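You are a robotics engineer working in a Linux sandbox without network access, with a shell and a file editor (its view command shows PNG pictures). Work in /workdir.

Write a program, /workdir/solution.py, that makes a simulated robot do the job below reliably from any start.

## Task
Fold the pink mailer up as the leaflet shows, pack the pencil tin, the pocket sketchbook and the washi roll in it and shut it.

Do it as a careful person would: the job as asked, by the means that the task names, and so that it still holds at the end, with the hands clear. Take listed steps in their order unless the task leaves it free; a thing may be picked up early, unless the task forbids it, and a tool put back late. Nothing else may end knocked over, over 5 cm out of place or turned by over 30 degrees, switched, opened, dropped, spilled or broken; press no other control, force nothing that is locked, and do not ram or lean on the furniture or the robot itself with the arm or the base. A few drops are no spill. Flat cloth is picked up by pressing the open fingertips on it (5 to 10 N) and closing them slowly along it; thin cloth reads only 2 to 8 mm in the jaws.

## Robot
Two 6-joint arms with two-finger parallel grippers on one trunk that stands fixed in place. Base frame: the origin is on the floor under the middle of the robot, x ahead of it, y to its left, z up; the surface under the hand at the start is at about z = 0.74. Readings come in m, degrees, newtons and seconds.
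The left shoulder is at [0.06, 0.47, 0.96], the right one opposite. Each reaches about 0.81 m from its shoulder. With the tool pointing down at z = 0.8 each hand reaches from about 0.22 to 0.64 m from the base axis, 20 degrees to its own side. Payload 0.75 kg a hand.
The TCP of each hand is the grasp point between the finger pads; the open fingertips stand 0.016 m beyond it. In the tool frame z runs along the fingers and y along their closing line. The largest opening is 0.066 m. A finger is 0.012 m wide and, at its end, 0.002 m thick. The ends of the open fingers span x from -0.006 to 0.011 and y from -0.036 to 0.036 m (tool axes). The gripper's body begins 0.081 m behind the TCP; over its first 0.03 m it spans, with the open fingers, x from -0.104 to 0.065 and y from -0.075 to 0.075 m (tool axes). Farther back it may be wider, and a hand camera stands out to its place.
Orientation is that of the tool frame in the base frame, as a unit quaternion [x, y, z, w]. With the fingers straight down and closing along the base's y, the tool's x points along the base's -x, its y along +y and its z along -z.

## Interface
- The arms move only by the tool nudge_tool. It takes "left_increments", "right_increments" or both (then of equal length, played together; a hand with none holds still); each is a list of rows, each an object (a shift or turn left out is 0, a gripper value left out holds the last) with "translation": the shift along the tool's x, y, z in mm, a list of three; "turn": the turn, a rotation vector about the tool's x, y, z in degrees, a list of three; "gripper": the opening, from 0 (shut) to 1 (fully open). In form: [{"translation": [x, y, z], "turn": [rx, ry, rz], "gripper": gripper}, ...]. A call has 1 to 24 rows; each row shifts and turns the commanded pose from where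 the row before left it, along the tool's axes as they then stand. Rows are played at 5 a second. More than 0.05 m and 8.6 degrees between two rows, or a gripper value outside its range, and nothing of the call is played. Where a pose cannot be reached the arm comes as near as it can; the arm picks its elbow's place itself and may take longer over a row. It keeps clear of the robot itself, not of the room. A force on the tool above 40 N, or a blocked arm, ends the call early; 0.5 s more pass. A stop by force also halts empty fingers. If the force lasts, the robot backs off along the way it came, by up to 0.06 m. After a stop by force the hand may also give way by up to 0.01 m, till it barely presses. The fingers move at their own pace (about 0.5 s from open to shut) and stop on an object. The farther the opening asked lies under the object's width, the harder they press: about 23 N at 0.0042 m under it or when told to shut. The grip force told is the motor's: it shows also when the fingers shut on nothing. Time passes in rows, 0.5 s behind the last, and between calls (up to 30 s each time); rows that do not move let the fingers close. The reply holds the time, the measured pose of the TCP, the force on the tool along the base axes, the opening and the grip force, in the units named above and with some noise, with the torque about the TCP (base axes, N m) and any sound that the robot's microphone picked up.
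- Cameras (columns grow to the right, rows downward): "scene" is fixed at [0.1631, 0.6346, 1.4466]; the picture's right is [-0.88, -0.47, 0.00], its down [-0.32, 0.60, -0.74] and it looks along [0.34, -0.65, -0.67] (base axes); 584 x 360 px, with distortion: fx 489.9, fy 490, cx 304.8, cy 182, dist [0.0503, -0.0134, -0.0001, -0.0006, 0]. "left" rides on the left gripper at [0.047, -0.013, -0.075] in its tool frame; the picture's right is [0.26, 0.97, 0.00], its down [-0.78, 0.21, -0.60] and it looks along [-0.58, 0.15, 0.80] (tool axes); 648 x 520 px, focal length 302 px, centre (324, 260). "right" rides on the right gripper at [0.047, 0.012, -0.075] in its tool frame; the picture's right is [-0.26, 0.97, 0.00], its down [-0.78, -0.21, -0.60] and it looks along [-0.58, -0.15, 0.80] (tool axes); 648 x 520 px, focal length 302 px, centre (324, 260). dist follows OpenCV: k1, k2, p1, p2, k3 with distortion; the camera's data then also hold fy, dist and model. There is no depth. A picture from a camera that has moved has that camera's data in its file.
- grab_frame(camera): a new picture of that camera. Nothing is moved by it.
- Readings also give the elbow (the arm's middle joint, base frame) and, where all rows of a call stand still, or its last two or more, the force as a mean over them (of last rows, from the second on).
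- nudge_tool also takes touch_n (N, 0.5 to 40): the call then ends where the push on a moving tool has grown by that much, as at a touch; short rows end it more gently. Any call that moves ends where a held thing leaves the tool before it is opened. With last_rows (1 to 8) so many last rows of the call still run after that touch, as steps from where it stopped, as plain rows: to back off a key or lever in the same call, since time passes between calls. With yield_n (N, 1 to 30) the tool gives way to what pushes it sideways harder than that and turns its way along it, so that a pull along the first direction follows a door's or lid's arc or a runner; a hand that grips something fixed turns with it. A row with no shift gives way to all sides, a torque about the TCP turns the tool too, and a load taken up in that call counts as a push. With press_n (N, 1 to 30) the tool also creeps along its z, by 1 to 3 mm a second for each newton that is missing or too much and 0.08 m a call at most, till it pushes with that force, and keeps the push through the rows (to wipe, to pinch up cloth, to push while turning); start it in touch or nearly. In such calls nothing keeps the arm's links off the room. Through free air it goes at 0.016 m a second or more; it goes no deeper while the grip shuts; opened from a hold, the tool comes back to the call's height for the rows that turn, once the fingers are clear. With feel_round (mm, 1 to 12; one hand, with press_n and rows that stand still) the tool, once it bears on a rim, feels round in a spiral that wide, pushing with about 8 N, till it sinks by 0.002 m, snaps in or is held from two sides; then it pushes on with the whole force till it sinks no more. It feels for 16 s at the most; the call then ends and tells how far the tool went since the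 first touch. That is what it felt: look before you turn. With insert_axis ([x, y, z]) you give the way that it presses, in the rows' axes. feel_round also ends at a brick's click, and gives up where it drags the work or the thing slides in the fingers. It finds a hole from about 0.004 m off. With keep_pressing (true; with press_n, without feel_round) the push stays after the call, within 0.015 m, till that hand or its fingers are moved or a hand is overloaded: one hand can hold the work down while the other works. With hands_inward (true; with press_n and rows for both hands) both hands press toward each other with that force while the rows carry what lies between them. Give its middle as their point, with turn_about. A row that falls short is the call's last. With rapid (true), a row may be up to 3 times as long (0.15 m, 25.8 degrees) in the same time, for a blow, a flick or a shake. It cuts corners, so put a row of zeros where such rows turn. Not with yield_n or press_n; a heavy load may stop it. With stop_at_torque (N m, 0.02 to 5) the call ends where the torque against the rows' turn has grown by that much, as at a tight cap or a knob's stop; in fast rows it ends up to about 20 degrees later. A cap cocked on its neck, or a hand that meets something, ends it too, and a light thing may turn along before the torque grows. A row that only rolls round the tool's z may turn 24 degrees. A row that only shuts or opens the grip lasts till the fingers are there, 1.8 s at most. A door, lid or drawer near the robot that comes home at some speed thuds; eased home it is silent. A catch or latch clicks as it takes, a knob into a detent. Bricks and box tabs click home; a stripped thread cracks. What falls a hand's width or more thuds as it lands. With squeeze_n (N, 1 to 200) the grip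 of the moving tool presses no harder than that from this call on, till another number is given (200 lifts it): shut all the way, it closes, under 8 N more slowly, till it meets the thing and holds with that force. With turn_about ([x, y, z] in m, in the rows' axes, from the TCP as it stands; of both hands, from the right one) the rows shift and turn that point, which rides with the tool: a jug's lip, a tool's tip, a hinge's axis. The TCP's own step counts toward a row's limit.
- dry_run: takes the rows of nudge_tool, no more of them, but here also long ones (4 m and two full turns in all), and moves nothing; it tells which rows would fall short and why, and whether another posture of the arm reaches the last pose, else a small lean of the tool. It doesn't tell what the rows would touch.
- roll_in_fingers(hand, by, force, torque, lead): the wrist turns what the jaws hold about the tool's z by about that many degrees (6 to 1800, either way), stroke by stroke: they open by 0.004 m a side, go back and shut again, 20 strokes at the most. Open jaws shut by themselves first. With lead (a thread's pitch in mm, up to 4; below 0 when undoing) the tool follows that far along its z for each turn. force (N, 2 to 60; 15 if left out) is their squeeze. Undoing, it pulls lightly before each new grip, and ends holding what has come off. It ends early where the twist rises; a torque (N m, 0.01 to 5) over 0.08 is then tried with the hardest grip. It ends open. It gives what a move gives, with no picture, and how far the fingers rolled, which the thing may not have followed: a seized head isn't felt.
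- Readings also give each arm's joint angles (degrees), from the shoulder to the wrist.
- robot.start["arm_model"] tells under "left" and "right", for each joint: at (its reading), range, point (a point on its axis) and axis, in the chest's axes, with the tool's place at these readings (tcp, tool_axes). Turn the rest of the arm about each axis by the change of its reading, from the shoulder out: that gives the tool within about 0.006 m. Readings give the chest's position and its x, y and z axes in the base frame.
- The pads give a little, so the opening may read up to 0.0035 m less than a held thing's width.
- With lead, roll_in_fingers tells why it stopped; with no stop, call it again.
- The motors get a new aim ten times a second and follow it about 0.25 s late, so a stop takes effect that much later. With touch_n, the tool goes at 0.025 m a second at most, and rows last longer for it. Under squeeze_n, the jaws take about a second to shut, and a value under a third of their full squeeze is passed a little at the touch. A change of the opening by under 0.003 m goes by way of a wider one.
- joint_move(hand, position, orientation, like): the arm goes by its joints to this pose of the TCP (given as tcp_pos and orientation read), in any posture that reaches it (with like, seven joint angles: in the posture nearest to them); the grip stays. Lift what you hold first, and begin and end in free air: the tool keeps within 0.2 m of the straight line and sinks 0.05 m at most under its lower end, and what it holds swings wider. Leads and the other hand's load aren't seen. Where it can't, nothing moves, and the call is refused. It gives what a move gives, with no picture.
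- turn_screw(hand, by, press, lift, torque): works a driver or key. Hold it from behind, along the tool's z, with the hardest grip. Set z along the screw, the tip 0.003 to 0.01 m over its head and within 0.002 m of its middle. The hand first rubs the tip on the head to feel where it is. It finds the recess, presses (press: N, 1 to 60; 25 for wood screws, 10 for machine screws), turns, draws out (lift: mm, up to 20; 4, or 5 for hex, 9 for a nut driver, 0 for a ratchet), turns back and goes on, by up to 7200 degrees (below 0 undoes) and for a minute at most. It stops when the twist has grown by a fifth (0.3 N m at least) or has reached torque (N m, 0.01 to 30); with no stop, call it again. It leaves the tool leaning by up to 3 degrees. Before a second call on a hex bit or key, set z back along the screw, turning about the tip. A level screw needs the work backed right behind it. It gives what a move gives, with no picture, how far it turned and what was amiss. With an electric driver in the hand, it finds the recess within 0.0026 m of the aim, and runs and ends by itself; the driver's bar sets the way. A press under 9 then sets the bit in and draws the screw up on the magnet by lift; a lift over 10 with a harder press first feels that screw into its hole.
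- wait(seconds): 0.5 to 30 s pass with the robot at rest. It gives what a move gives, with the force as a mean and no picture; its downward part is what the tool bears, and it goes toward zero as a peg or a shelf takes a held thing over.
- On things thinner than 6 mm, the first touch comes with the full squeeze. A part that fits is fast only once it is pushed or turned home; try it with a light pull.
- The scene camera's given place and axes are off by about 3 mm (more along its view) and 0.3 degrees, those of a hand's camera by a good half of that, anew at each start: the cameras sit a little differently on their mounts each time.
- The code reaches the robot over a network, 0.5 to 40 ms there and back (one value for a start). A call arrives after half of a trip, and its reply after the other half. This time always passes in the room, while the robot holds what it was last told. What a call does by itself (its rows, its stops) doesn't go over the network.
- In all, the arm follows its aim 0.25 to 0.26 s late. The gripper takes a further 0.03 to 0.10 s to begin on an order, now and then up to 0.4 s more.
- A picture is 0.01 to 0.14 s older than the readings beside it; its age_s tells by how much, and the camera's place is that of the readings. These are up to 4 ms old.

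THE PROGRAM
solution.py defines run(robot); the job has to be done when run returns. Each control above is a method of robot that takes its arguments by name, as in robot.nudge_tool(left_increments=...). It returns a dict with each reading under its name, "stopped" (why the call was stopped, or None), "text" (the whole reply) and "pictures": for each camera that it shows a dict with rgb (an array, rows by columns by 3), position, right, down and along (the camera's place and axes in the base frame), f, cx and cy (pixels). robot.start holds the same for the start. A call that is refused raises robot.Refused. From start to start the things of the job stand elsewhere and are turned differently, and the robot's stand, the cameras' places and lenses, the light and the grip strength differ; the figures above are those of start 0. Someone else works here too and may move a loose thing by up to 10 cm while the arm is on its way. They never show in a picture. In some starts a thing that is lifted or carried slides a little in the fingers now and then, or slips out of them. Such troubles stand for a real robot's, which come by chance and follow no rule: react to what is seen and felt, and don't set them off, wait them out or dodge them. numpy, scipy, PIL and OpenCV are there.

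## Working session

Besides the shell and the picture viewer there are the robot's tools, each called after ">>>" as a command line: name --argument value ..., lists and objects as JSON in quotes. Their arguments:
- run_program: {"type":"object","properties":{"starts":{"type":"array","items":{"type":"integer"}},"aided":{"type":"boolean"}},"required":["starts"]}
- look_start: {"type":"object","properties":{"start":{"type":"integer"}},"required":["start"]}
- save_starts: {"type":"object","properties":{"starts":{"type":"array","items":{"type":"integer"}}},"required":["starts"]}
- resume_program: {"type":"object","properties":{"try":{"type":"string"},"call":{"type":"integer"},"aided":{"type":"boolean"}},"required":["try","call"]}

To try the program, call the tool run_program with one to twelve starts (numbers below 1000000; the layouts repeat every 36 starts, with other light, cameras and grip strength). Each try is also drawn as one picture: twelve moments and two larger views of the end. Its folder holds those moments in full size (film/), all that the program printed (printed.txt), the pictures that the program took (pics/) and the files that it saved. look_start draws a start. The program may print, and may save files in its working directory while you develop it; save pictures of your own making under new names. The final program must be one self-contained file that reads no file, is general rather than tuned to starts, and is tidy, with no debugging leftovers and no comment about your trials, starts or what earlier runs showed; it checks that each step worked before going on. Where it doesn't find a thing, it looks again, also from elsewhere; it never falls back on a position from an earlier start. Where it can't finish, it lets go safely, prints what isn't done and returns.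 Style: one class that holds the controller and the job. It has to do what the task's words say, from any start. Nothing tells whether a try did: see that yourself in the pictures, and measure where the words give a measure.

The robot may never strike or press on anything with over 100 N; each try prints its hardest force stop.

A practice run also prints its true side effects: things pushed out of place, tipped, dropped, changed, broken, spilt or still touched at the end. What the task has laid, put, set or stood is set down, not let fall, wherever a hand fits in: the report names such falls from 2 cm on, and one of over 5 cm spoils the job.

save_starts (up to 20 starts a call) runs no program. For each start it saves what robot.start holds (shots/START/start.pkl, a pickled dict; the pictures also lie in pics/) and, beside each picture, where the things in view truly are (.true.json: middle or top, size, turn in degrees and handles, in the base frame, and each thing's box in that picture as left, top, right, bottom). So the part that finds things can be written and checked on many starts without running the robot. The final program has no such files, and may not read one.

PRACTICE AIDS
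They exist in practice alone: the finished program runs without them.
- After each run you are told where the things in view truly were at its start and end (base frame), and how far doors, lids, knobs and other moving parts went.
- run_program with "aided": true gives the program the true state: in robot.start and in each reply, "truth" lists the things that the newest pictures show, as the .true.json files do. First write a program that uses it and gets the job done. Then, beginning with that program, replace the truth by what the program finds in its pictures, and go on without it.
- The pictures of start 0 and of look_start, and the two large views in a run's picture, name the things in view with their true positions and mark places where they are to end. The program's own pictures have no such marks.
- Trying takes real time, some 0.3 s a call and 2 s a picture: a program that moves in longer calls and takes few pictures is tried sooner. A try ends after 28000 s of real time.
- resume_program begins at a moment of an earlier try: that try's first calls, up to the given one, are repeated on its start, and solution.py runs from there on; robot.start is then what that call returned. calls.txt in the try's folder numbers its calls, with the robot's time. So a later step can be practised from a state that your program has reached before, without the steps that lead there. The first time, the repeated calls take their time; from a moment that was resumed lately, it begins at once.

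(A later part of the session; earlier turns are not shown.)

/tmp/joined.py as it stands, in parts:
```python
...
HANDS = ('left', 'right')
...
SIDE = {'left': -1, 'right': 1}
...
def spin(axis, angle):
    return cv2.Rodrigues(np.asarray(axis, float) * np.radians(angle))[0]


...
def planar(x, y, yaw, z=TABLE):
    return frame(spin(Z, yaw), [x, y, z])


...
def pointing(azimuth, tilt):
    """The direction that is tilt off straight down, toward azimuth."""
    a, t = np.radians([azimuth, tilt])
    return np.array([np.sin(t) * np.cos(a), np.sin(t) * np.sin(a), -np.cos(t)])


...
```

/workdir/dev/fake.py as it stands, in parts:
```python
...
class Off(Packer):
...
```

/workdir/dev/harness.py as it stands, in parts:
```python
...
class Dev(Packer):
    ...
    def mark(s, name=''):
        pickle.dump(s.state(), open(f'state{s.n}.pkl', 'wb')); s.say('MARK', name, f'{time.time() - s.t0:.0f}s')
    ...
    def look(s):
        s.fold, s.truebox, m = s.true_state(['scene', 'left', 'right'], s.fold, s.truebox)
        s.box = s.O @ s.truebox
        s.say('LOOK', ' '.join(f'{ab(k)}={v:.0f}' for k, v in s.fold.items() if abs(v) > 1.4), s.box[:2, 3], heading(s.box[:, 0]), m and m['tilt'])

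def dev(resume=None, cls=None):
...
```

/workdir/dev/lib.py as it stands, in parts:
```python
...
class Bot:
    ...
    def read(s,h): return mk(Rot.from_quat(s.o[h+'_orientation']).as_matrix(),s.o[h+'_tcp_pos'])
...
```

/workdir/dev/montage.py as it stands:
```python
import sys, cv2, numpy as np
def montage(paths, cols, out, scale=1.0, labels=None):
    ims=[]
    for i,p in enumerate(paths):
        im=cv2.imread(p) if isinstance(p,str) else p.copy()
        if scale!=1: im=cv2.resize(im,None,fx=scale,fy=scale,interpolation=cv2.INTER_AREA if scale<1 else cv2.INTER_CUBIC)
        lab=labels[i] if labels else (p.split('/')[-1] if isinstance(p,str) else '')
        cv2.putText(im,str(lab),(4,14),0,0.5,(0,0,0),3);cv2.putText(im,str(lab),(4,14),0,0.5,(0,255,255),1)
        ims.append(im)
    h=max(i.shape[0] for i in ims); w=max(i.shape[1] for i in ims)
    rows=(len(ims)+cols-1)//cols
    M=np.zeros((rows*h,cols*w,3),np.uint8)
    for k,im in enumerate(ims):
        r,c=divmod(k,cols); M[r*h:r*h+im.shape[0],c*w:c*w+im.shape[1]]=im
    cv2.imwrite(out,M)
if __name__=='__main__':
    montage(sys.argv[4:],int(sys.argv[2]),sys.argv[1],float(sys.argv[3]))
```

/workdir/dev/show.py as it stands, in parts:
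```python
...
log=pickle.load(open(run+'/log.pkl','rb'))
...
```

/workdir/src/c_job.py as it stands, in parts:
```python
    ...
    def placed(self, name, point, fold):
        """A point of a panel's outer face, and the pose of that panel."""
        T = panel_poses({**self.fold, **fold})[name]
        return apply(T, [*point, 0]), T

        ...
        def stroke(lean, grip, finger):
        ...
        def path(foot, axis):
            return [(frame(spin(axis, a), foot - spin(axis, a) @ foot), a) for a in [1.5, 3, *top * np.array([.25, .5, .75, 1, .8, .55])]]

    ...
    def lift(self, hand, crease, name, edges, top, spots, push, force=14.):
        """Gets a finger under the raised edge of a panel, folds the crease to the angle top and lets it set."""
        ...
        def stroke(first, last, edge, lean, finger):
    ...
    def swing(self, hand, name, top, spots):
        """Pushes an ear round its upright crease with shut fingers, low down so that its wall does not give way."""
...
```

```bash
cd /workdir; cat src/c_job.py; cat dev/harness.py; cat solution.py; cat dev/fake.py dev/t21.py
```

```text
    # ------------------------------------------------------------ folding

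    def placed(self, name, point, fold):
        """A point of a panel's outer face, and the pose of that panel."""
        T = panel_poses({**self.fold, **fold})[name]
        return apply(T, [*point, 0]), T

    def work(self, hand, strokes, spots, panels, force=14.):
        """Plans a stroke, holds the card down with the other hand and goes to the stroke's start."""
        self.let_go()
        stroke, hold = self.plan(hand, strokes, spots, panels)
        self.make_way(OTHER[hand], hold)
        self.hold(OTHER[hand], hold, force)
        self.travel(hand, stroke[0])
        return stroke

    def make_way(self, hand, w):
        """Parks the other hand if it is in the way of this waypoint."""
        other = OTHER[hand]
        if hand_distance(self.here(other).pose, self.gap[other], self.arm_points(hand, w)) < 39:
            self.travel(other, self.parked(other))

    def nip(self, grips, path, force):
        """Presses one fingertip on a flat panel and squeezes its edge with the other, then carries that grip along a path."""
        self.let_go()

        def stroke(lean, grip, finger):
            name, edge = grip
            out = PANELS[name].out
            R = spin(out, lean) @ aim(pointing(heading(-out), 2.2), out * finger)
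            foot = np.array([*edge, CARD + sole(R, OPEN)]) - out * (OPEN - 4)
            down, shut = way(foot, R, OPEN, -finger, -20 * Z), way(foot, R, OPEN - 4, -finger, -20 * Z)
            eased = way(foot, spin(np.cross(out, Z), .8) @ R, OPEN - 4, -finger, -20 * Z)
            carried = [eased._replace(pose=T @ eased.pose, fold={name: a}) for T, a in path(foot, np.cross(out, Z))]
            return [shifted(down, Z * 45), shifted(down, Z * 6), shifted(down, 0), down, shut, eased, *carried, shifted(carried[-1], Z * 60)]

        strokes = list(itertools.starmap(stroke, itertools.product((0, 10, -10, 20, -20, 30, -30, 40, -40), grips, (1, -1))))
        options = [(*rated, hand) for hand in HANDS for rated in self.ranked(hand, strokes, [n for n, _ in grips])[:1]]
        if not options:
            raise Halt(f'the {grips[0][0]} is out of reach')
        room, ways, hand = max(options, key=lambda option: option[0] - np.degrees(np.arccos(-option[1][0].pose[2, 2])) / 8)
        self.say('nip', hand, room, ways[0].pose[:3, 2] * 100)
        for w in ways[3:-1:2]:
            self.make_way(hand, w)
        self.travel(hand, ways[0])
        self.move({hand: ways[1:2]})
        self.settle(hand, 1.2, 3, (1, 1, 0))
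        self.move({hand: ways[2:4]}, 30, rest=1)
        self.move({hand: [ways[4]._replace(gap=40)]}, rest=5, squeeze_n=force)
        self.move({hand: [ways[5]._replace(gap=40)]})
        self.say('closed', self.opening(hand), self.miss(hand))
        self.move({hand: [w._replace(gap=40) for w in ways[6:-1]]}, 50)
        self.say('carried', self.opening(hand), self.miss(hand), self.peek(hand))
        held = self.opening(hand) > 50
        self.move({hand: [ways[-2]._replace(gap=OPEN), shifted(ways[-2], 0)._replace(gap=OPEN)]}, rest=2, squeeze_n=200)
        self.move({hand: [ways[-1]._replace(gap=OPEN)]})
        return held

    def start(self, name, edges, top):
        """Turns a flat panel up till it keeps a little of the fold."""
        def path(foot, axis):
            return [(frame(spin(axis, a), foot - spin(axis, a) @ foot), a) for a in [1.5, 3, *top * np.array([.25, .5, .75, 1, .8, .55])]]

        return self.nip([(name, edge) for edge in edges], path, 12)

    def turn(self, to):
        """Slides the flat blank by an ear toward a pose."""
        moved = inv(self.box) @ to
        path = [(between(np.eye(4), moved, t), 0) for t in np.linspace(0, 1, 7)[1:]]
        if self.nip([(f'{side} {end} ear', (127.1 * s, y)) for side, s in SIDE.items() for end, y in (('back', 77), ('front', -77))],
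                    lambda foot, axis: path, 16):
            self.box = to

    def lift(self, hand, crease, name, edges, top, spots, push, force=14.):
        """Gets a finger under the raised edge of a panel, folds the crease to the angle top and lets it set."""
        out = PANELS[crease].out
        axis, start = np.cross(out, Z), self.fold[crease]
        leans = np.array((0, 12, 24, 34)) * -SIDE[hand] * -out[1] if out[1] else (0, 12, -12, 24, -24)

        def stroke(first, last, edge, lean, finger):
            def under(a, load=1):
                point, T = self.placed(name, edge, {crease: a})
                slant, gap = np.interp(a, (25, 110), (first, last)), np.interp(a, (55, 95), (OPEN, 30))
                R = spin(out, lean) @ aim(pointing(heading(-out), slant), out * finger)
                steep = spin(axis, max(a, 85 - slant))
                depth = min(11 + sole(R, OPEN), point[2] - 2.5 - sole(R, OPEN)) if a < 77 else 11 + sole(R, OPEN)
                inward = -out * np.interp(a, (20, 60), (push, 0))
                w = way(point - steep @ out * depth, R, gap, finger, (T[:3, 2] * push + inward) * load, {crease: a})
                return touching(w, apply(T, patch(name, *edge)), -steep[:, 2], finger)

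            ways = [shifted(under(start), out * 8 + Z * 45), shifted(under(start), out * 8)]
            ways += [under(a) for a in np.linspace(start, top, int((top - start) / 12) + 2)]
            ways += [under(a, 0) for a in np.linspace(top, max(start, top * KEEPS - 10), 5)[1:]]
            return ways + [shifted(ways[-1], out * 8 + Z * 45)]

        strokes = itertools.starmap(stroke, itertools.product((22, 8), (8, 20, 32), edges, leans, (1, -1)))
        self.press_through(hand, self.work(hand, strokes, spots, [name], force), 5)

    def press_through(self, hand, ways, back):
        self.say('tool', ways[0].pose[:3, 2] * 100)
        self.move({hand: ways[1:2]})
        self.settle(hand, 2, 2)
        self.move({hand: ways[2:-back]}, 70)
        self.wait(10)
        self.say('pressed', self.miss(hand), self.miss(self.holding), self.peek(hand))
        self.move({hand: ways[-back:]}, 80)

    def swing(self, hand, name, top, spots):
        """Pushes an ear round its upright crease with shut fingers, low down so that its wall does not give way."""
        end = np.sign(PANELS[name].outline[0, 1])

        def stroke(tilt, first, last, roll):
            def at(a, load=1):
                point = 116. * SIDE[hand], end * np.round(np.interp(a, (15, 70), (62, 76)))
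                spot, T = self.placed(name, point, {name: a})
                azimuth = 90 + 90 * SIDE[hand] - end * SIDE[hand] * np.interp(a, (0, 110), (first, last))
                R = aim(pointing(azimuth, tilt), spin(Z, azimuth + roll) @ X)
                w = way(spot, R, 0, 0, T[:3, 2] * 2.3 * load, {name: a})
                return touching(w, apply(T, patch(name, *point)), -T[:3, 2])

            start = self.fold[name]
            ways = [at(a) for a in np.linspace(start, top, int((top - start) / 20) + 2)]
            back = [at(a, 0) for a in np.linspace(top, max(start, top * KEEPS - 8), 4)[1:]]
            near = shifted(ways[0], -unit(ways[0].force) * 8)
            return [shifted(near, -near.pose[:3, 2] * 45), near] + ways + back + [shifted(back[-1], -back[-1].pose[:3, 2] * 45)]

        slants = itertools.product((46, 36, 54), (-30, -50), (10, 25, -5, 40), (90, 270, 0, 180))
        self.press_through(hand, self.work(hand, itertools.starmap(stroke, slants), spots, [name], 22), 4)

    def slide(self, hand, by):
        """Slides the mailer over the table with a fingertip on its base."""
        self.let_go()
        by = self.box[:3, :3].T @ [*by, 0]
        room, w = self.best_hold(*self.holds(hand, [(0, 0), (35 * SIDE[hand], -10)], by), self.obstacles())
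        if w is None:
            raise Halt('no room to slide the mailer')
        self.make_way(hand, w)
        self.make_way(hand, shifted(w, by))
        self.hold(hand, w, 10)
        self.move({hand: [shifted(w, by * t)._replace(force=-10 * Z + 3.5 * unit(by)) for t in (.05, 1)]}, 50)
        self.say('slid', self.miss(hand))
        moved = frame(p=(by + self.miss(hand)) * [1, 1, 0])
        self.box = self.box @ moved
        self.let_go()
import sys, pickle, traceback, time, os
sys.path.insert(0, '/workdir/dev')
PARTS = sorted(f for f in os.listdir('/workdir/src') if f.endswith('.py'))
SOURCE = '\n'.join(open('/workdir/src/' + f).read() for f in PARTS)
open('/tmp/joined.py', 'w').write(SOURCE)
exec(compile(SOURCE, '/tmp/joined.py', 'exec'))
np.set_printoptions(precision=1, suppress=True, linewidth=200)
def ab(k): return ''.join(w[0] for w in k.split()).upper()
def mm(T): T = T.copy(); T[:3, 3] *= 1000; return T

class Counting:
    def __init__(s, robot, dev): s.r, s.dev, s.start, s.Refused = robot, dev, robot.start, getattr(robot, 'Refused', Exception)
    def __getattr__(s, k):
        def call(**a):
            o = getattr(s.r, k)(**a); d = s.dev; d.n += 1
            for l in o.get('text', '').split('\n'):
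                if k != 'grab_frame' and (':' not in l[:22] and 'joints allow' not in l or 'sound' in l or 'heard' in l): d.say('NOTE', l[:160])
            if o.get('stopped'): d.say('STOP', o['stopped'])
            if k != 'grab_frame':
                for h in HANDS:
                    if norm(o[h + '_force']) > 28: d.say('force', h, np.array(o[h + '_force']))
            if k == 'grab_frame':
                d.truth = {t['name'].replace('pink mailer ', ''): t for t in o.get('truth', [])}
                d.log.append(dict(n=d.n, cam=a['camera'], pic=o['pictures'][a['camera']], truth=d.truth,
                                  now={k: v for k, v in d.now.items() if k not in ('pictures', 'truth', 'text')},
                                  state=pickle.loads(pickle.dumps(d.state()))))
            return o
        return call

class Dev(Packer):
    def __init__(s, robot, resume=None):
        s.n, s.log, s.f, s.t0 = 0, [], open('out.txt', 'w', buffering=1), time.time()
        super().__init__(Counting(robot, s))
        if resume:
            st = pickle.load(open(f'/workdir/runs/{resume[0]}/state{resume[1]}.pkl', 'rb'))
            if 'dq' in st:
                s.offsets, s.box, s.n, s.bias, s.going = st['dq'], mm(st['M']), st['n'], st['bias'], st['dirn']
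                s.mount = {h: mm(T) for h, T in st['mount'].items()}
                s.commanded = {h: mm(T) for h, T in st['cmd'].items()}; s.goal = {h: mm(T) for h, T in st['goal'].items()}
                s.gap = {h: g * OPEN for h, g in st['grip'].items()}
                s.truebox = planar(366, -65, -102); s.O = s.box @ inv(s.truebox)
            else: s.__dict__.update(st)
    def state(s): return {k: v for k, v in s.__dict__.items() if k not in ('robot', 'now', 'log', 'f', 't0', 'truth')}
    def say(s, *a): print(s.n, *[round(float(x), 1) if isinstance(x, float) else x for x in a], file=s.f)
    def mark(s, name=''):
        pickle.dump(s.state(), open(f'state{s.n}.pkl', 'wb')); s.say('MARK', name, f'{time.time() - s.t0:.0f}s')
    def true_state(s, cams, fold, box):
        truth = {}
        for c in cams:
            s.robot.grab_frame(camera=c); truth.update(s.truth)
        fold = {**fold, **{k: t['now'] for k, t in truth.items() if k in CREASES}}
        A, B = [], []
        for k, t in truth.items():
            if k in CREASES and PANELS[k].parent == 'base':
                A.append(PANELS[k].hinge[:2]); B.append(np.array(t['pivot'][:2]) * 1000)
        m = truth.get('pink mailer')
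        if m:
            yaw = m['yaw']
            A.append([0, 0]); B.append(np.array(m['centre'][:2]) * 1000)
            A, B = np.array(A), np.array(B); a, b = A - A.mean(0), B - B.mean(0)
            if len(A) > 3: yaw += np.clip(wrap(np.degrees(np.arctan2((a[:, 0] * b[:, 1] - a[:, 1] * b[:, 0]).sum(), (a * b).sum())) - yaw), -.5, .5)
            box = planar(*(B.mean(0) - spin(Z, yaw)[:2, :2] @ A.mean(0)), yaw)
        return fold, box, m
    def peek(s, *cams):
        fold, box, m = s.true_state(cams or ['scene'], s.fold, s.truebox)
        D = inv(s.truebox) @ box
        return ' '.join(f'{ab(k)}={v:.0f}' for k, v in fold.items() if abs(v - s.fold[k]) > 1.4) + f' | {D[0, 3]:.0f} {D[1, 3]:.0f} {heading(D[:, 0]):.1f} t{m and m["tilt"]}'
    def look(s):
        s.fold, s.truebox, m = s.true_state(['scene', 'left', 'right'], s.fold, s.truebox)
        s.box = s.O @ s.truebox
        s.say('LOOK', ' '.join(f'{ab(k)}={v:.0f}' for k, v in s.fold.items() if abs(v) > 1.4), s.box[:2, 3], heading(s.box[:, 0]), m and m['tilt'])

def dev(resume=None, cls=None):
    def deco(f):
        def run(robot):
            d = (cls or Dev)(robot, resume)
            try: f(d)
            except Exception: d.say('\n'.join(l[:150] for l in traceback.format_exc().split('\n') if '^^' not in l)[-700:])
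            d.mark('end'); pickle.dump(d.log, open('log.pkl', 'wb'))
        return run
    return deco
import sys; sys.path.insert(0,'/workdir/dev')
from harness import *
@dev(('039_start29',126))
def run(s):
    s.slide('left',np.array([400,-90])-s.box[:2,3]); s.look()
    s.start('front wall',[(40,-114.3),(-40,-114.3)],40); s.look(); s.mark()
    s.lift('right','back wall','right lid wing',[(103,196.5)],164,[(-138,-10),(-138,5)],1.,20); s.look(); s.mark()
    s.lift('right','front wall','front wall',[(62,-114.3)],150,[(-38,28),(-55,20),(-65,25)],3,20); s.look(); s.mark()
    assert s.fold['front wall']>70
    s.slide('left',np.array([350,-80])-s.box[:2,3]); s.look()
    for side,end in itertools.product(HANDS[::-1],('back','front')):
        sx=SIDE[side]; sy=1 if end=='back' else -1
        s.swing(side,f'{side} {end} ear',[(113*sx,78*sy),(113*sx,90*sy)],134,[(-25*sx,0),(-45*sx,0)],2.3); s.look(); s.mark()
import sys; sys.path.insert(0,'/workdir/dev')
from harness import *
class FakeRobot:
    def __init__(s,n=29):
        s.start=pickle.load(open(f'/workdir/shots/{n}/start.pkl','rb')); s.o={k:v for k,v in s.start.items() if k not in('pictures','truth','text')}; s.o['stopped']=None; s.calls=0; s.rows=0
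        s.T={h:frame(Rotation.from_quat(s.o[h+'_orientation']).as_matrix(),np.array(s.o[h+'_tcp_pos'])*1000) for h in HANDS}
    def nudge_tool(s,**a):
        s.calls+=1
        for h in HANDS:
            for r in a.get(h+'_increments',[]):
                s.rows+=1
                assert norm(r.get('translation',[0,0,0]))<=50 and norm(r.get('turn',[0,0,0]))<=8.6
                s.T[h]=s.T[h]@frame(spin(r.get('turn',[0,0,0]),1),r.get('translation',[0,0,0]))
                if 'gripper' in r: s.o[h+'_finger_gap']=max(r['gripper']*.066,.06*('squeeze_n' in a))
            q=inverse(h,s.T[h]); s.o[h+'_joint angles']=np.insert(q,2,0); s.o[h+'_tcp_pos']=s.T[h][:3,3]/1000; s.o[h+'_orientation']=Rotation.from_matrix(s.T[h][:3,:3]).as_quat()
        return dict(s.o)
    def wait(s,seconds): return dict(s.o)
class Off(Packer):
    quiet=('closed','carried','pressed','slid','travel','tool')
    def __init__(s,box,**fold):
        super().__init__(FakeRobot()); s.box=box; s.t=time.time()
        s.bias={h:np.zeros(6) for h in HANDS}
        s.set(**fold)
    def set(s,**fold):
        for k in CREASES:
            if ab(k) in fold: s.fold[k]=float(fold[ab(k)])
    def say(s,*a):
        if a[0]=='travel' and a[2]<5 or a[0] not in s.quiet: print(*[round(float(x),1) if isinstance(x,float) else x for x in a],f'({time.time()-s.t:.1f}s)'); s.t=time.time()
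    def peek(s,*a): return ''
    def miss(s,h): return np.zeros(3)
    def explain(s,hand,ways,touched):
        out=[]
        for w in ways:
            fold={**s.fold,**w.fold}; P=panel_poses(fold); q=inverse(hand,s.box@w.pose)
            t=[(s.reach(hand,w.pose[None],w.gap)[0],'reach%s'%np.minimum(q-LIMITS[0],LIMITS[1]-q).argmin())]
            for n in CREASES:
                c=apply(P[n],panel_points(n)); c=c[c[:,2]>5]
                t.append((hand_distance(w.pose,w.gap,c,BODY)-5,'B'+ab(n)))
                if n not in touched: t.append((hand_distance(w.pose,w.gap,c,FINGERS)+2,'F'+ab(n)))
            out.append('%.0f:%s'%min(t))
        print('   ',' '.join(out),ways[1].pose[:3,2].round(2)*100,ways[-2].pose[:3,2].round(2)*100,ways[1].pose[:3,0].round(1))
    def plan(s,hand,strokes,spots,touched=()):
        strokes=list(strokes)
        try: r=super().plan(hand,strokes,spots,touched)
        except Halt:
            s.explain(hand,max(strokes,key=lambda k:s.clearance(hand,k,touched)),touched); raise
        s.explain(hand,r[0],touched); return r
from fake import *
s=Off(planar(340,-115,-90),RIW=15,LIW=15,RLW=17)
s.lift('right','back wall','right lid wing',[(100,197.6)],108,[(-20,0),(-40,0),(-60,0),(-60,-25)],1.5); s.set(BW=50,FW=15)
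s.slide('left',(55,15))
s.lift('right','back wall','right lid wing',[(86,202.7)],163,[(-138,-10),(-138,5)],1.,20); s.set(BW=88,L=4)
s.lift('right','front wall','front wall',[(24,-114.3),(44,-114.3),(62,-114.3)],156,[(-25,25),(-45,25),(-65,25)],3,22); s.set(FW=88)
s.slide('left',(-45,20))
for side,end in itertools.product(HANDS[::-1],('back','front')):
    sx=SIDE[side]
    s.swing(side,f'{side} {end} ear',134,[(-10*sx,0),(-25*sx,0),(-45*sx,0)]); s.fold[f'{side} {end} ear']=80.
```

```bash
cd /workdir; python - <<'E'
import re
s=open('src/c_job.py').read()
s=s.replace("""        def stroke(tilt, first, last, roll):
            def at(a, load=1):
                point = 116. * SIDE[hand], end * np.round(np.interp(a, (15, 70), (62, 76)))
                spot, T = self.placed(name, point, {name: a})
                azimuth = 90 + 90 * SIDE[hand] - end * SIDE[hand] * np.interp(a, (0, 110), (first, last))
                R = aim(pointing(azimuth, tilt), spin(Z, azimuth + roll) @ X)
""","""        def stroke(first, last, roll):
            def at(a, load=1):
                point = 116. * SIDE[hand], end * np.round(np.interp(a, (15, 70), (62, 76)))
                spot, T = self.placed(name, point, {name: a})
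                turn, tilt = first + (np.array(last) - first) * min(1, a / 110)
                azimuth = 90 + 90 * SIDE[hand] - end * SIDE[hand] * turn
                R = aim(pointing(azimuth, tilt), spin(Z, azimuth + roll) @ X)
""")
s=s.replace("slants = itertools.product((46, 36, 54), (-30, -50), (10, 25, -5, 40), (90, 270, 0, 180))",
"""slants = itertools.product(((-40, 42), (-55, 32), (-25, 50)), itertools.product((15, 0, 30, -15), (44, 54, 34)), (90, 270, 0, 180))""")
open('src/c_job.py','w').write(s)
E
cd dev; time python t21.py
```

```text
plan right 4.6 hold [-60.  -25.    4.5] [ 10.5  39.3 -91.4] (1.4s)
    10:reach4 6:reach1 8:reach1 12:reach1 15:reach4 17:reach4 20:FTF 20:FL 15:BTF 6:BTF 6:BTF 8:BTF 12:BTF 8:BTF 6:BTF 11:BTF 20:FL 16:reach4 [-19. -37. -91.] [-20. -29. -93.] [-1.   0.   0.2]
travel left 4 14 21 (0.5s)
plan right 5.0 hold [-138.  -10.    6.] [ 53.    0.  -84.8] (1.4s)
    9:reach4 12:FL 11:FL 11:FL 10:FL 10:FL 10:FL 10:FL 10:FL 10:FL 10:FL 10:FL 10:FL 10:FL 10:FL 10:FL 10:FL 15:FTF [-39. -31. -87.] [-40. -20. -89.] [-0.9  0.   0.4]
plan right -0.5 hold [-65.   25.    4.9] [ 74.3   0.  -66.9] (2.9s)
    23:reach4 13:reach4 21:reach4 22:reach4 23:reach4 24:reach4 25:reach4 25:reach4 25:reach4 24:reach4 24:reach4 23:reach4 22:reach4 19:BL 15:BL 21:BL 23:reach4 24:reach4 25:reach4 30:reach4 [  0.  37. -93.] [  0.  48. -88.] [1. 0. 0.]
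travel left 1 0 29 (0.1s)
plan right -1.6 hold [-10.    0.    4.5] [ 39.3  10.5 -91.4] (1.6s)
    24:reach1 21:reach1 19:BTF 15:BRLW 8:BRIW 9:BRIW 11:BRIW 6:reach5 -2:reach5 -1:reach5 -2:reach5 7:reach5 12:BRIW 24:reach5 [-51. -43. -74.] [-76.   8. -64.] [ 0.6  0.5 -0.7]
travel left 4 3 2 (0.1s)
    -14:reach2 -1:reach3 3:reach3 7:reach2 11:BRIW 9:BRIW 9:BRIW 1:BRLW -6:BRLW -9:BRLW -6:BRLW 2:BRLW 8:BRIW 29:reach4 [-69.  32. -64.] [-72.  -2. -69.] [-0.4 -0.9 -0. ]Traceback (most recent call last):
  File "/workdir/dev/t21.py", line 10, in <module>
    s.swing(side,f'{side} {end} ear',134,[(-10*sx,0),(-25*sx,0),(-45*sx,0)]); s.fold[f'{side} {end} ear']=80.
    ~~~~~~~^^^^^^^^^^^^^^^^^^^^^^^^^^^^^^^^^^^^^^^^^^^^^^^^^^^^^^^^^^^^^^^^^
  File "/tmp/joined.py", line 667, in swing
    self.press_through(hand, self.work(hand, itertools.starmap(stroke, slants), spots, [name], 22), 4)
                             ~~~~~~~~~^^^^^^^^^^^^^^^^^^^^^^^^^^^^^^^^^^^^^^^^^^^^^^^^^^^^^^^^^^^^
  File "/tmp/joined.py", line 549, in work
    stroke, hold = self.plan(hand, strokes, spots, panels)
                   ~~~~~~~~~^^^^^^^^^^^^^^^^^^^^^^^^^^^^^^
  File "/workdir/dev/fake.py", line 44, in plan
    try: r=super().plan(hand,strokes,spots,touched)
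           ~~~~~~~~~~~~^^^^^^^^^^^^^^^^^^^^^^^^^^^^
  File "/tmp/joined.py", line 485, in plan
    raise Halt('no room for the hands')
RuntimeError: no room for the hands

real	0m10.671s
user	0m9.448s
sys	0m0.187s
```

```bash
cd /workdir/dev; cat > t21.py <<'E'
from fake import *
for box in ((400,-90),(370,-80),(340,-80)):
  for top in (115,):
    print('=====',box,top)
    s=Off(planar(*box,-90),RIW=15,LIW=15,RLW=17,BW=88,FW=88,L=4)
    for end,side in itertools.product(('front','back'),HANDS[::-1]):
        sx=SIDE[side]
        try: s.swing(side,f'{side} {end} ear',top,[(-10*sx,0),(-25*sx,0),(-45*sx,0)])
        except Halt as e: print(e)
        s.fold[f'{side} {end} ear']=62.
E
time python t21.py | grep -v travel | cut -c1-190
```

```text
===== (400, -90) 115
plan right 3.1 hold [-10.    0.    4.9] [ 35.2  20.3 -91.4] (1.4s)
    21:reach2 3:reach3 3:reach3 7:reach4 12:BRIW 8:BRIW 8:BRIW 11:BRIW 11:BRLW 12:BRIW 8:BRIW 8:BRIW 21:reach4 [-69.  32. -64.] [-69.  24. -69.] [-0.4 -0.9 -0. ]
plan left 2.9 hold [10.   0.   4.3] [-23.9  13.8 -96.1] (1.4s)
    7:reach3 3:reach3 3:reach3 7:reach4 6:reach4 4:reach4 3:reach4 3:reach4 3:reach4 3:reach4 3:reach4 4:reach4 5:reach4 [ 69.  32. -64.] [ 69.  24. -69.] [ 0.4 -0.9 -0. ]
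plan right 2.0 hold [-10.    0.    5.1] [ 26.1  31.2 -91.4] (1.5s)
    16:reach1 14:reach1 15:reach1 16:BRLW 9:BRIW 9:BRIW 9:BRLW 5:BRLW 2:BRLW 5:BRLW 8:BRLW 10:BRIW 30:FRLW [-51. -43. -74.] [-74. -12. -66.] [ 0.6  0.5 -0.7]
plan left 1.3 hold [10.   0.   4.5] [-39.3  10.5 -91.4] (1.3s)
    8:reach1 3:reach1 5:reach1 6:BLIW 1:BLIW 5:BLIW 9:BLIW 8:BLLW 3:FLFE 8:BLLW 8:BLIW 6:BLIW 26:reach1 [ 69. -32. -64.] [ 79.  -4. -61.] [-0.6  0.3 -0.8]
===== (370, -80) 115
plan right 3.1 hold [-10.    0.    4.9] [ 35.2  20.3 -91.4] (1.2s)
    5:reach2 3:reach3 3:reach3 7:reach3 12:BRIW 8:BRIW 8:BRIW 11:BRIW 11:BRLW 12:BRIW 8:BRIW 8:BRIW 21:reach4 [-69.  32. -64.] [-69.  24. -69.] [-0.4 -0.9 -0. ]
plan left -1.5 hold [10.   0.   4.5] [-39.3  10.5 -91.4] (1.3s)
    -0:reach3 -1:reach3 1:reach3 4:reach4 7:BLIW 1:BLIW -1:BLIW 1:BLIW 2:BLIW 1:BLIW -0:BLIW -1:BLIW 18:reach4 [ 69.  32. -64.] [ 78.  15. -61.] [ 0.4 -0.9 -0. ]
plan right 2.0 hold [-10.    0.    5.1] [ 26.1  31.2 -91.4] (1.3s)
    20:reach1 18:reach1 19:BTF 16:BRLW 9:BRIW 9:BRIW 9:BRLW 5:BRLW 2:BRLW 5:BRLW 8:BRLW 10:BRIW 30:FRLW [-51. -43. -74.] [-74. -12. -66.] [ 0.6  0.5 -0.7]
plan left 2.9 hold [10.   0.   4.3] [-23.9  13.8 -96.1] (1.3s)
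    6:reach1 4:reach1 5:reach1 8:BLLW 9:BLLW 9:BLIW 7:BLLW 6:BLLW 3:FLFE 6:BLLW 7:BLLW 9:BLLW 26:FLLW [ 51. -43. -74.] [ 74. -12. -66.] [-0.6  0.5 -0.7]
===== (340, -80) 115
    -21:reach2 -11:reach3 -3:reach3 7:reach2 11:BRIW 9:BRIW 9:BRIW 1:BRLW -6:BRLW 0:BRLW 9:BRLW 9:BRIW 28:reach4 [-69.  32. -64.] [-73.   4. -69.] [-0.4 -0.9 -0. ]
no room for the hands
    -17:reach4 -19:reach4 -11:reach4 -3:reach4 -10:reach4 -4:reach4 -4:BLLW -16:BLLW -17:BLLW -17:BLLW -7:BLLW -2:reach4 0:reach4 [ 30.  43. -85.] [ 52.  15. -84.] [-0.5 -0.7 -0.5]
no room for the hands
plan right 2.0 hold [-10.    0.    4.3] [ 23.9  13.8 -96.1] (4.0s)
    25:reach1 22:reach1 19:BTF 16:BRLW 9:BRIW 9:BRIW 9:BRLW 5:BRLW 2:BRLW 5:BRLW 8:BRLW 10:BRIW 30:FRLW [-51. -43. -74.] [-74. -12. -66.] [ 0.6  0.5 -0.7]
plan left 2.9 hold [10.   0.   4.3] [-23.9  13.8 -96.1] (1.3s)
    13:reach1 9:reach1 11:reach1 8:BLLW 9:BLLW 9:BLIW 7:BLLW 6:BLLW 3:FLFE 6:BLLW 7:BLLW 9:BLLW 26:FLLW [ 51. -43. -74.] [ 74. -12. -66.] [-0.6  0.5 -0.7]
real	0m17.932s
user	0m17.096s
sys	0m0.321s
```

```bash
cd /workdir; cat > solution.py <<'E'
import sys; sys.path.insert(0,'/workdir/dev')
from harness import *
@dev(('040_start29',153))
def run(s):
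    s.lift('right','back wall','right lid wing',[(86,202.7)],163,[(-138,-10),(-138,5)],1.,20); s.look(); s.mark()
    s.lift('right','front wall','front wall',[(24,-114.3),(44,-114.3),(62,-114.3)],156,[(-25,25),(-45,25),(-65,25)],3,22); s.look(); s.mark()
    assert s.fold['front wall']>70
    for end,side in itertools.product(('front','back'),HANDS[::-1]):
        sx=SIDE[side]
        s.swing(side,f'{side} {end} ear',118,[(-10*sx,0),(-25*sx,0),(-45*sx,0)]); s.look(); s.mark()
E
cat o
```

```text
#!/bin/bash
grep -v -e '^[0-9]* view' $(ls -d /workdir/runs/* | tail -1)/out.txt | sed 's/array//g; s/np.float64//g; s/  */ /g'
```

>>> resume_program --try "040_start29" --call 153 --aided true

```text
start 29: the program ran to its end; ended at 487 s after 107 calls; force stops 0; side effects: parcel is still touched; picture: runs/041_start29/film.png
truly, at the start (base frame, m): pink mailer middle [0.366, -0.065, 0.741], turned -102.0 degrees; pencil tin middle [0.52, 0.273, 0.754], turned -90.0 degrees; pink mailer inside top [0.37, -0.066, 0.743], turned -102.0 degrees; pocket sketchbook middle [0.367, 0.285, 0.754], turned -11.0 degrees; washi roll middle [0.445, 0.279, 0.754], turned -95.0 degrees; pink mailer front wall middle [0.286, -0.048, 0.741], turned to 0.0 degrees (shut 90.0, open 0.0); pink mailer back wall middle [0.448, -0.083, 0.741], turned to -0.0 degrees (shut 90.0, open 0.0); pink mailer right outer wall middle [0.342, -0.178, 0.741], turned to -0.0 degrees (shut 90.0, open 0.0); pink mailer right front ear middle [0.265, -0.148, 0.741], turned to -0.0 degrees (shut 90.0, open 0.0); order board middle [0.445, 0.279, 0.745], turned -95.0 degrees; pink mailer left front ear middle [0.308, 0.052, 0.741], turned to -0.0 degrees (shut 90.0, open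 0.0); pink mailer left outer wall middle [0.39, 0.047, 0.741], turned to -0.0 degrees (shut 90.0, open 0.0); pink mailer right back ear middle [0.425, -0.182, 0.741], turned to 0.0 degrees (shut 90.0, open 0.0); pink mailer right wall top middle [0.335, -0.212, 0.741], turned to -0.0 degrees (shut 90.0, open 0.0); pink mailer left back ear middle [0.468, 0.018, 0.741], turned to 0.0 degrees (shut 90.0, open 0.0); pink mailer left wall top middle [0.398, 0.081, 0.741], turned to -0.0 degrees (shut 90.0, open 0.0)
truly, at the end (base frame, m): pink mailer middle [0.414, -0.165, 0.741], turned -73.0 degrees; pencil tin middle [0.52, 0.273, 0.754], turned -90.0 degrees; pink mailer inside top [0.417, -0.164, 0.743], turned -73.0 degrees; pocket sketchbook middle [0.367, 0.285, 0.754], turned -11.0 degrees; washi roll middle [0.445, 0.279, 0.754], turned -95.0 degrees; pink mailer front wall middle [0.362, -0.181, 0.773], turned to 84.9 degrees (shut 90.0, open 0.0); pink mailer left lid wing middle [0.441, -0.058, 0.852], turned to -1.3 degrees (shut 90.0, open 0.0); pink mailer back wall middle [0.469, -0.148, 0.772], turned to 78.3 degrees (shut 90.0, open 0.0); pink mailer left back ear middle [0.424, -0.071, 0.775], turned to 72.3 degrees (shut 90.0, open 0.0); pink mailer left wall top middle [0.371, -0.021, 0.742], turned to 0.5 degrees (shut 90.0, open 0.0); pink mailer left inner wall middle [0.361, 0.01, 0.749], turned to 11.4 degrees (shut 90.0, open 0.0); pink mailer right back ear middle [0.475, -0.24, 0.775], turned to 65.8 degrees (shut 90.0, open 0.0); pink mailer left outer wall middle [0.381, -0.055, 0.742], turned to 0.4 degrees (shut 90.0, open 0.0); pink mailer right outer wall middle [0.447, -0.275, 0.742], turned to 0.1 degrees (shut 90.0, open 0.0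); pink mailer right front ear middle [0.385, -0.28, 0.771], turned to -16.6 degrees (shut 90.0, open 0.0); pink mailer left front ear middle [0.357, -0.091, 0.773], turned to 72.9 degrees (shut 90.0, open 0.0)
truly, parts that move: pink mailer front wall turns from 90 (shut) to 0 (open) degrees: 0 at the start, 0 to 151.5 on the way, 84.9 at the end; pink mailer back wall turns from 90 (shut) to 0 (open) degrees: -0 at the start, -0 to 84.9 on the way, 78.3 at the end; pink mailer right outer wall turns from 90 (shut) to 0 (open) degrees: -0 at the start, -0 to 0.5 on the way, 0.1 at the end; pink mailer right front ear turns from 90 (shut) to 0 (open) degrees: -0 at the start, -46.3 to 0.1 on the way, -16.6 at the end; pink mailer left front ear turns from 90 (shut) to 0 (open) degrees: -0 at the start, -47.7 to 125 on the way, 72.9 at the end; pink mailer left outer wall turns from 90 (shut) to 0 (open) degrees: -0 at the start, -0.2 to 0.8 on the way, 0.4 at the end; pink mailer right back ear turns from 90 (shut) to 0 (open) degrees: 0 at the start, -8.6 to 112.9 on the way, 65.8 at the end; pink mailer right wall top turns from 90 (shut) to 0 (open) degrees: -0 at the start, -0.2 to -0 on the way, -0.2 at the end
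```

```bash
cd /workdir; ./o | grep -v -e travel -e force
```

```text
153 plan right 5.0 hold [-138. -10. 6.] [ 53. 0. -84.8]
161 tool [-38.6 -31.5 -86.7]
168 pressed [ 0.1 -0.2 0.2] [-2.8 -0.8 -1.6] L=39 LBE=-9 RBE=-9 RLW=25 | 0 -1 -0.3 t0
172 LOOK FW=14 BW=84 L=21 LWT=2 LIW=11 RLW=18 RIW=14 [388.9 -94.6] -89.6 0
172 MARK 37s
174 plan right -2.0 hold [-65. 25. 4.5] [ 17.7 21.1 -96.1]
179 tool [-19.3 37.5 -90.7]
184 pressed [-1.6 1.7 1.9] [-3.5 1.4 -1.4] FW=152 BW=64 LFE=-46 LLW=2 RFE=-46 RBE=-1 | 0 4 2.1 t0
188 LOOK FW=90 BW=64 L=44 LFE=-24 LLW=2 LIW=11 RFE=-24 RLW=18 RIW=14 [392.9 -94.6] -87.4 0
188 MARK 86s
190 plan right 1.2 hold [-10. 0. 4.] [ 40.7 0. -91.4]
196 tool [-69.4 35.6 -62.5]
202 pressed [0.9 2.9 1.6] [-8. 6.1 -1.3] FW=144 L=21 LFE=-43 LLW=-1 RFE=-21 | 72 10 10.1 t0
206 LOOK FW=96 BW=70 L=44 LFE=-24 LIW=11 RFE=-17 RLW=18 RIW=14 [ 407.6 -165.9] -76.7 0
206 MARK 126s
208 plan left -5.6 hold [10. 0. 4.9] [-40.7 0. -91.4]
214 tool [ 21.5 44. -87.2]
219 pressed [ 5.1 -2.8 3.6] [0.1 1.9 0.3] FW=81 LFE=125 RBE=-1 | -1 10 2.7 t0
223 LOOK FW=81 BW=70 L=21 LFE=74 LIW=11 RFE=-17 RLW=38 RIW=14 [ 417.2 -162.5] -74.0 0
223 MARK 161s
225 plan right -6.0 hold [-10. 0. 4.6] [ 64.3 0. -76.6]
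229 NOTE left hand out of reach, approached as far as the arm can: row 4 (row 4: joint 2 at its end (1 is at the shoulder); short by 0.012 m and 1.0 degrees)
230 NOTE right hand out of reach, approached as far as the arm can: row 22 (row 22: joint 2 at its end (1 is at the shoulder); short by 0.017 m and 6.0 degrees)
230 tool [-69.1 -33. -64.3]
236 pressed [-0.5 -4.1 4.9] [-3.6 0.1 -1.5] FW=85 RBE=112 | -2 -2 1.0 t0
240 LOOK FW=85 BW=69 L=21 LFE=73 LIW=11 RFE=-17 RBE=66 RLW=38 RIW=14 [ 414.8 -161.5] -73.0 0
240 MARK 191s
242 plan left -4.1 hold [10. 0. 4.] [-40.7 0. -91.4]
250 tool [ 50.7 -43.6 -74.3]
256 pressed [-4.1 3.8 -2.6] [ 1.5 -2.4 0.4] BW=80 LBE=123 | -2 1 -0.2 t0
260 LOOK FW=85 BW=78 L=21 LFE=73 LBE=72 LIW=11 RFE=-17 RBE=66 RLW=38 RIW=14 [ 415.2 -159.5] -73.3 0
260 MARK 232s
260 MARK end 232s
```

View /workdir/runs/041_start29/film.png

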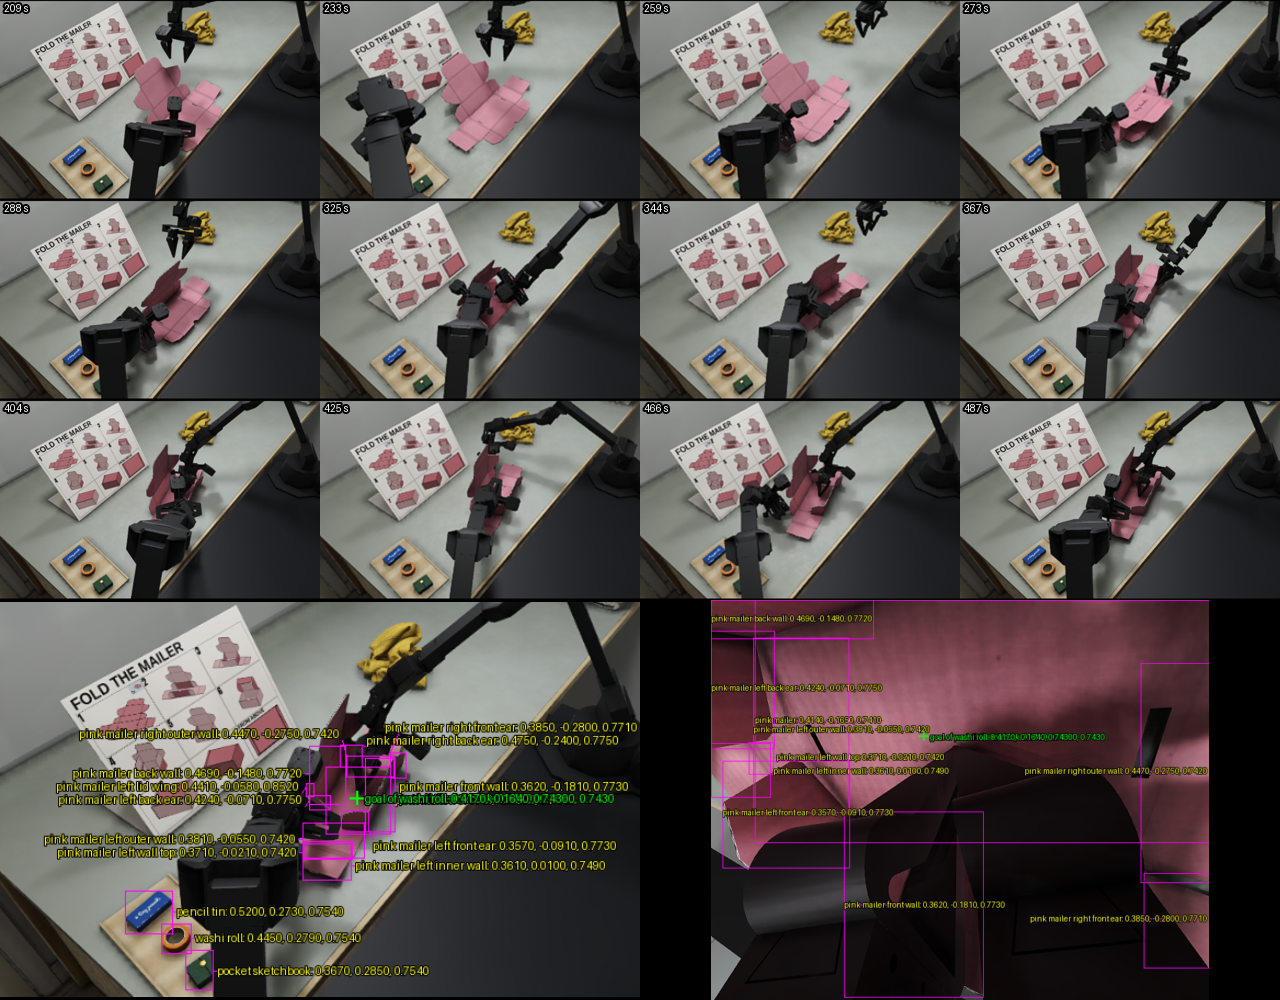

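```bash
cd /workdir; cat dev/show.py; ls runs/041_start29/film; python - <<'E'
import pickle
L=pickle.load(open('/workdir/runs/041_start29/log.pkl','rb'))
for e in L: print(e['n'],e['cam'],{''.join(w[0] for w in k.split()):round(t['now']) for k,t in e['truth'].items() if 'now' in t and k in('lid','back wall','front wall')},e['now']['time_s'])
E
python dev/show.py 041 3 0.75 170,171,172,186,187,188,202,204,205
```

```text
import sys,glob,pickle,cv2,numpy as np
sys.path.insert(0,'/workdir/dev')
from montage import montage
# show.py RUN cols scale n,n,n [x0,y0,x1,y1]
run=sorted(glob.glob(f'/workdir/runs/{sys.argv[1]}*'))[-1]
log=pickle.load(open(run+'/log.pkl','rb'))
ns=[int(x) for x in sys.argv[4].split(',')] if len(sys.argv)>4 and sys.argv[4]!='all' else [r['n'] for r in log]
c=[int(x) for x in sys.argv[5].split(',')] if len(sys.argv)>5 else None
rs=[r for r in log if r['n'] in ns]
ims=[np.ascontiguousarray((r['pic']['rgb'][c[1]:c[3],c[0]:c[2]] if c else r['pic']['rgb'])[:,:,::-1]) for r in rs]
montage(ims,int(sys.argv[2]),'/workdir/view/a.png',float(sys.argv[3]),[f"{r['n']} {r['cam']}" for r in rs])
print([(r['n'],r['cam'][0]) for r in log])
00_209s.png
01_233s.png
02_259s.png
03_273s.png
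04_288s.png
05_325s.png
06_344s.png
07_367s.png
08_404s.png
09_425s.png
10_466s.png
11_487s.png
168 right {'fw': 14, 'l': 39} 284.3
170 scene {'l': 21, 'bw': 84, 'fw': 14} 287.9
171 left {'l': 21, 'bw': 84, 'fw': 14} 287.9
172 right {'l': 21, 'bw': 84, 'fw': 14} 287.9
184 right {'fw': 152, 'bw': 64} 324.7
186 scene {'bw': 64, 'fw': 90, 'l': 44} 326.6
187 left {'bw': 64, 'fw': 90, 'l': 44} 326.6
188 right {'bw': 64, 'fw': 90, 'l': 44} 326.6
202 right {'fw': 144, 'bw': 65, 'l': 21} 365.1
204 scene {'fw': 96, 'bw': 70} 366.9
205 left {'fw': 96, 'bw': 70} 366.9
206 right {'fw': 96, 'bw': 70} 366.9
219 left {'fw': 81, 'bw': 70} 401.1
221 scene {'fw': 81, 'bw': 70, 'l': 21} 403.9
222 left {'fw': 81, 'bw': 70, 'l': 21} 403.9
223 right {'fw': 81, 'bw': 70, 'l': 21} 403.9
236 right {'fw': 85, 'bw': 69, 'l': 21} 440.6
238 scene {'fw': 85, 'bw': 69, 'l': 21} 442.9
239 left {'fw': 85, 'bw': 69} 442.9
240 right {'fw': 85, 'bw': 69} 442.9
256 left {'fw': 85, 'bw': 80, 'l': 21} 483.3
258 scene {'fw': 85, 'bw': 78} 487.1
259 left {'fw': 85, 'bw': 78} 487.1
260 right {'fw': 85, 'bw': 78} 487.1
[(168, 'r'), (170, 's'), (171, 'l'), (172, 'r'), (184, 'r'), (186, 's'), (187, 'l'), (188, 'r'), (202, 'r'), (204, 's'), (205, 'l'), (206, 'r'), (219, 'l'), (221, 's'), (222, 'l'), (223, 'r'), (236, 'r'), (238, 's'), (239, 'l'), (240, 'r'), (256, 'l'), (258, 's'), (259, 'l'), (260, 'r')]
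```

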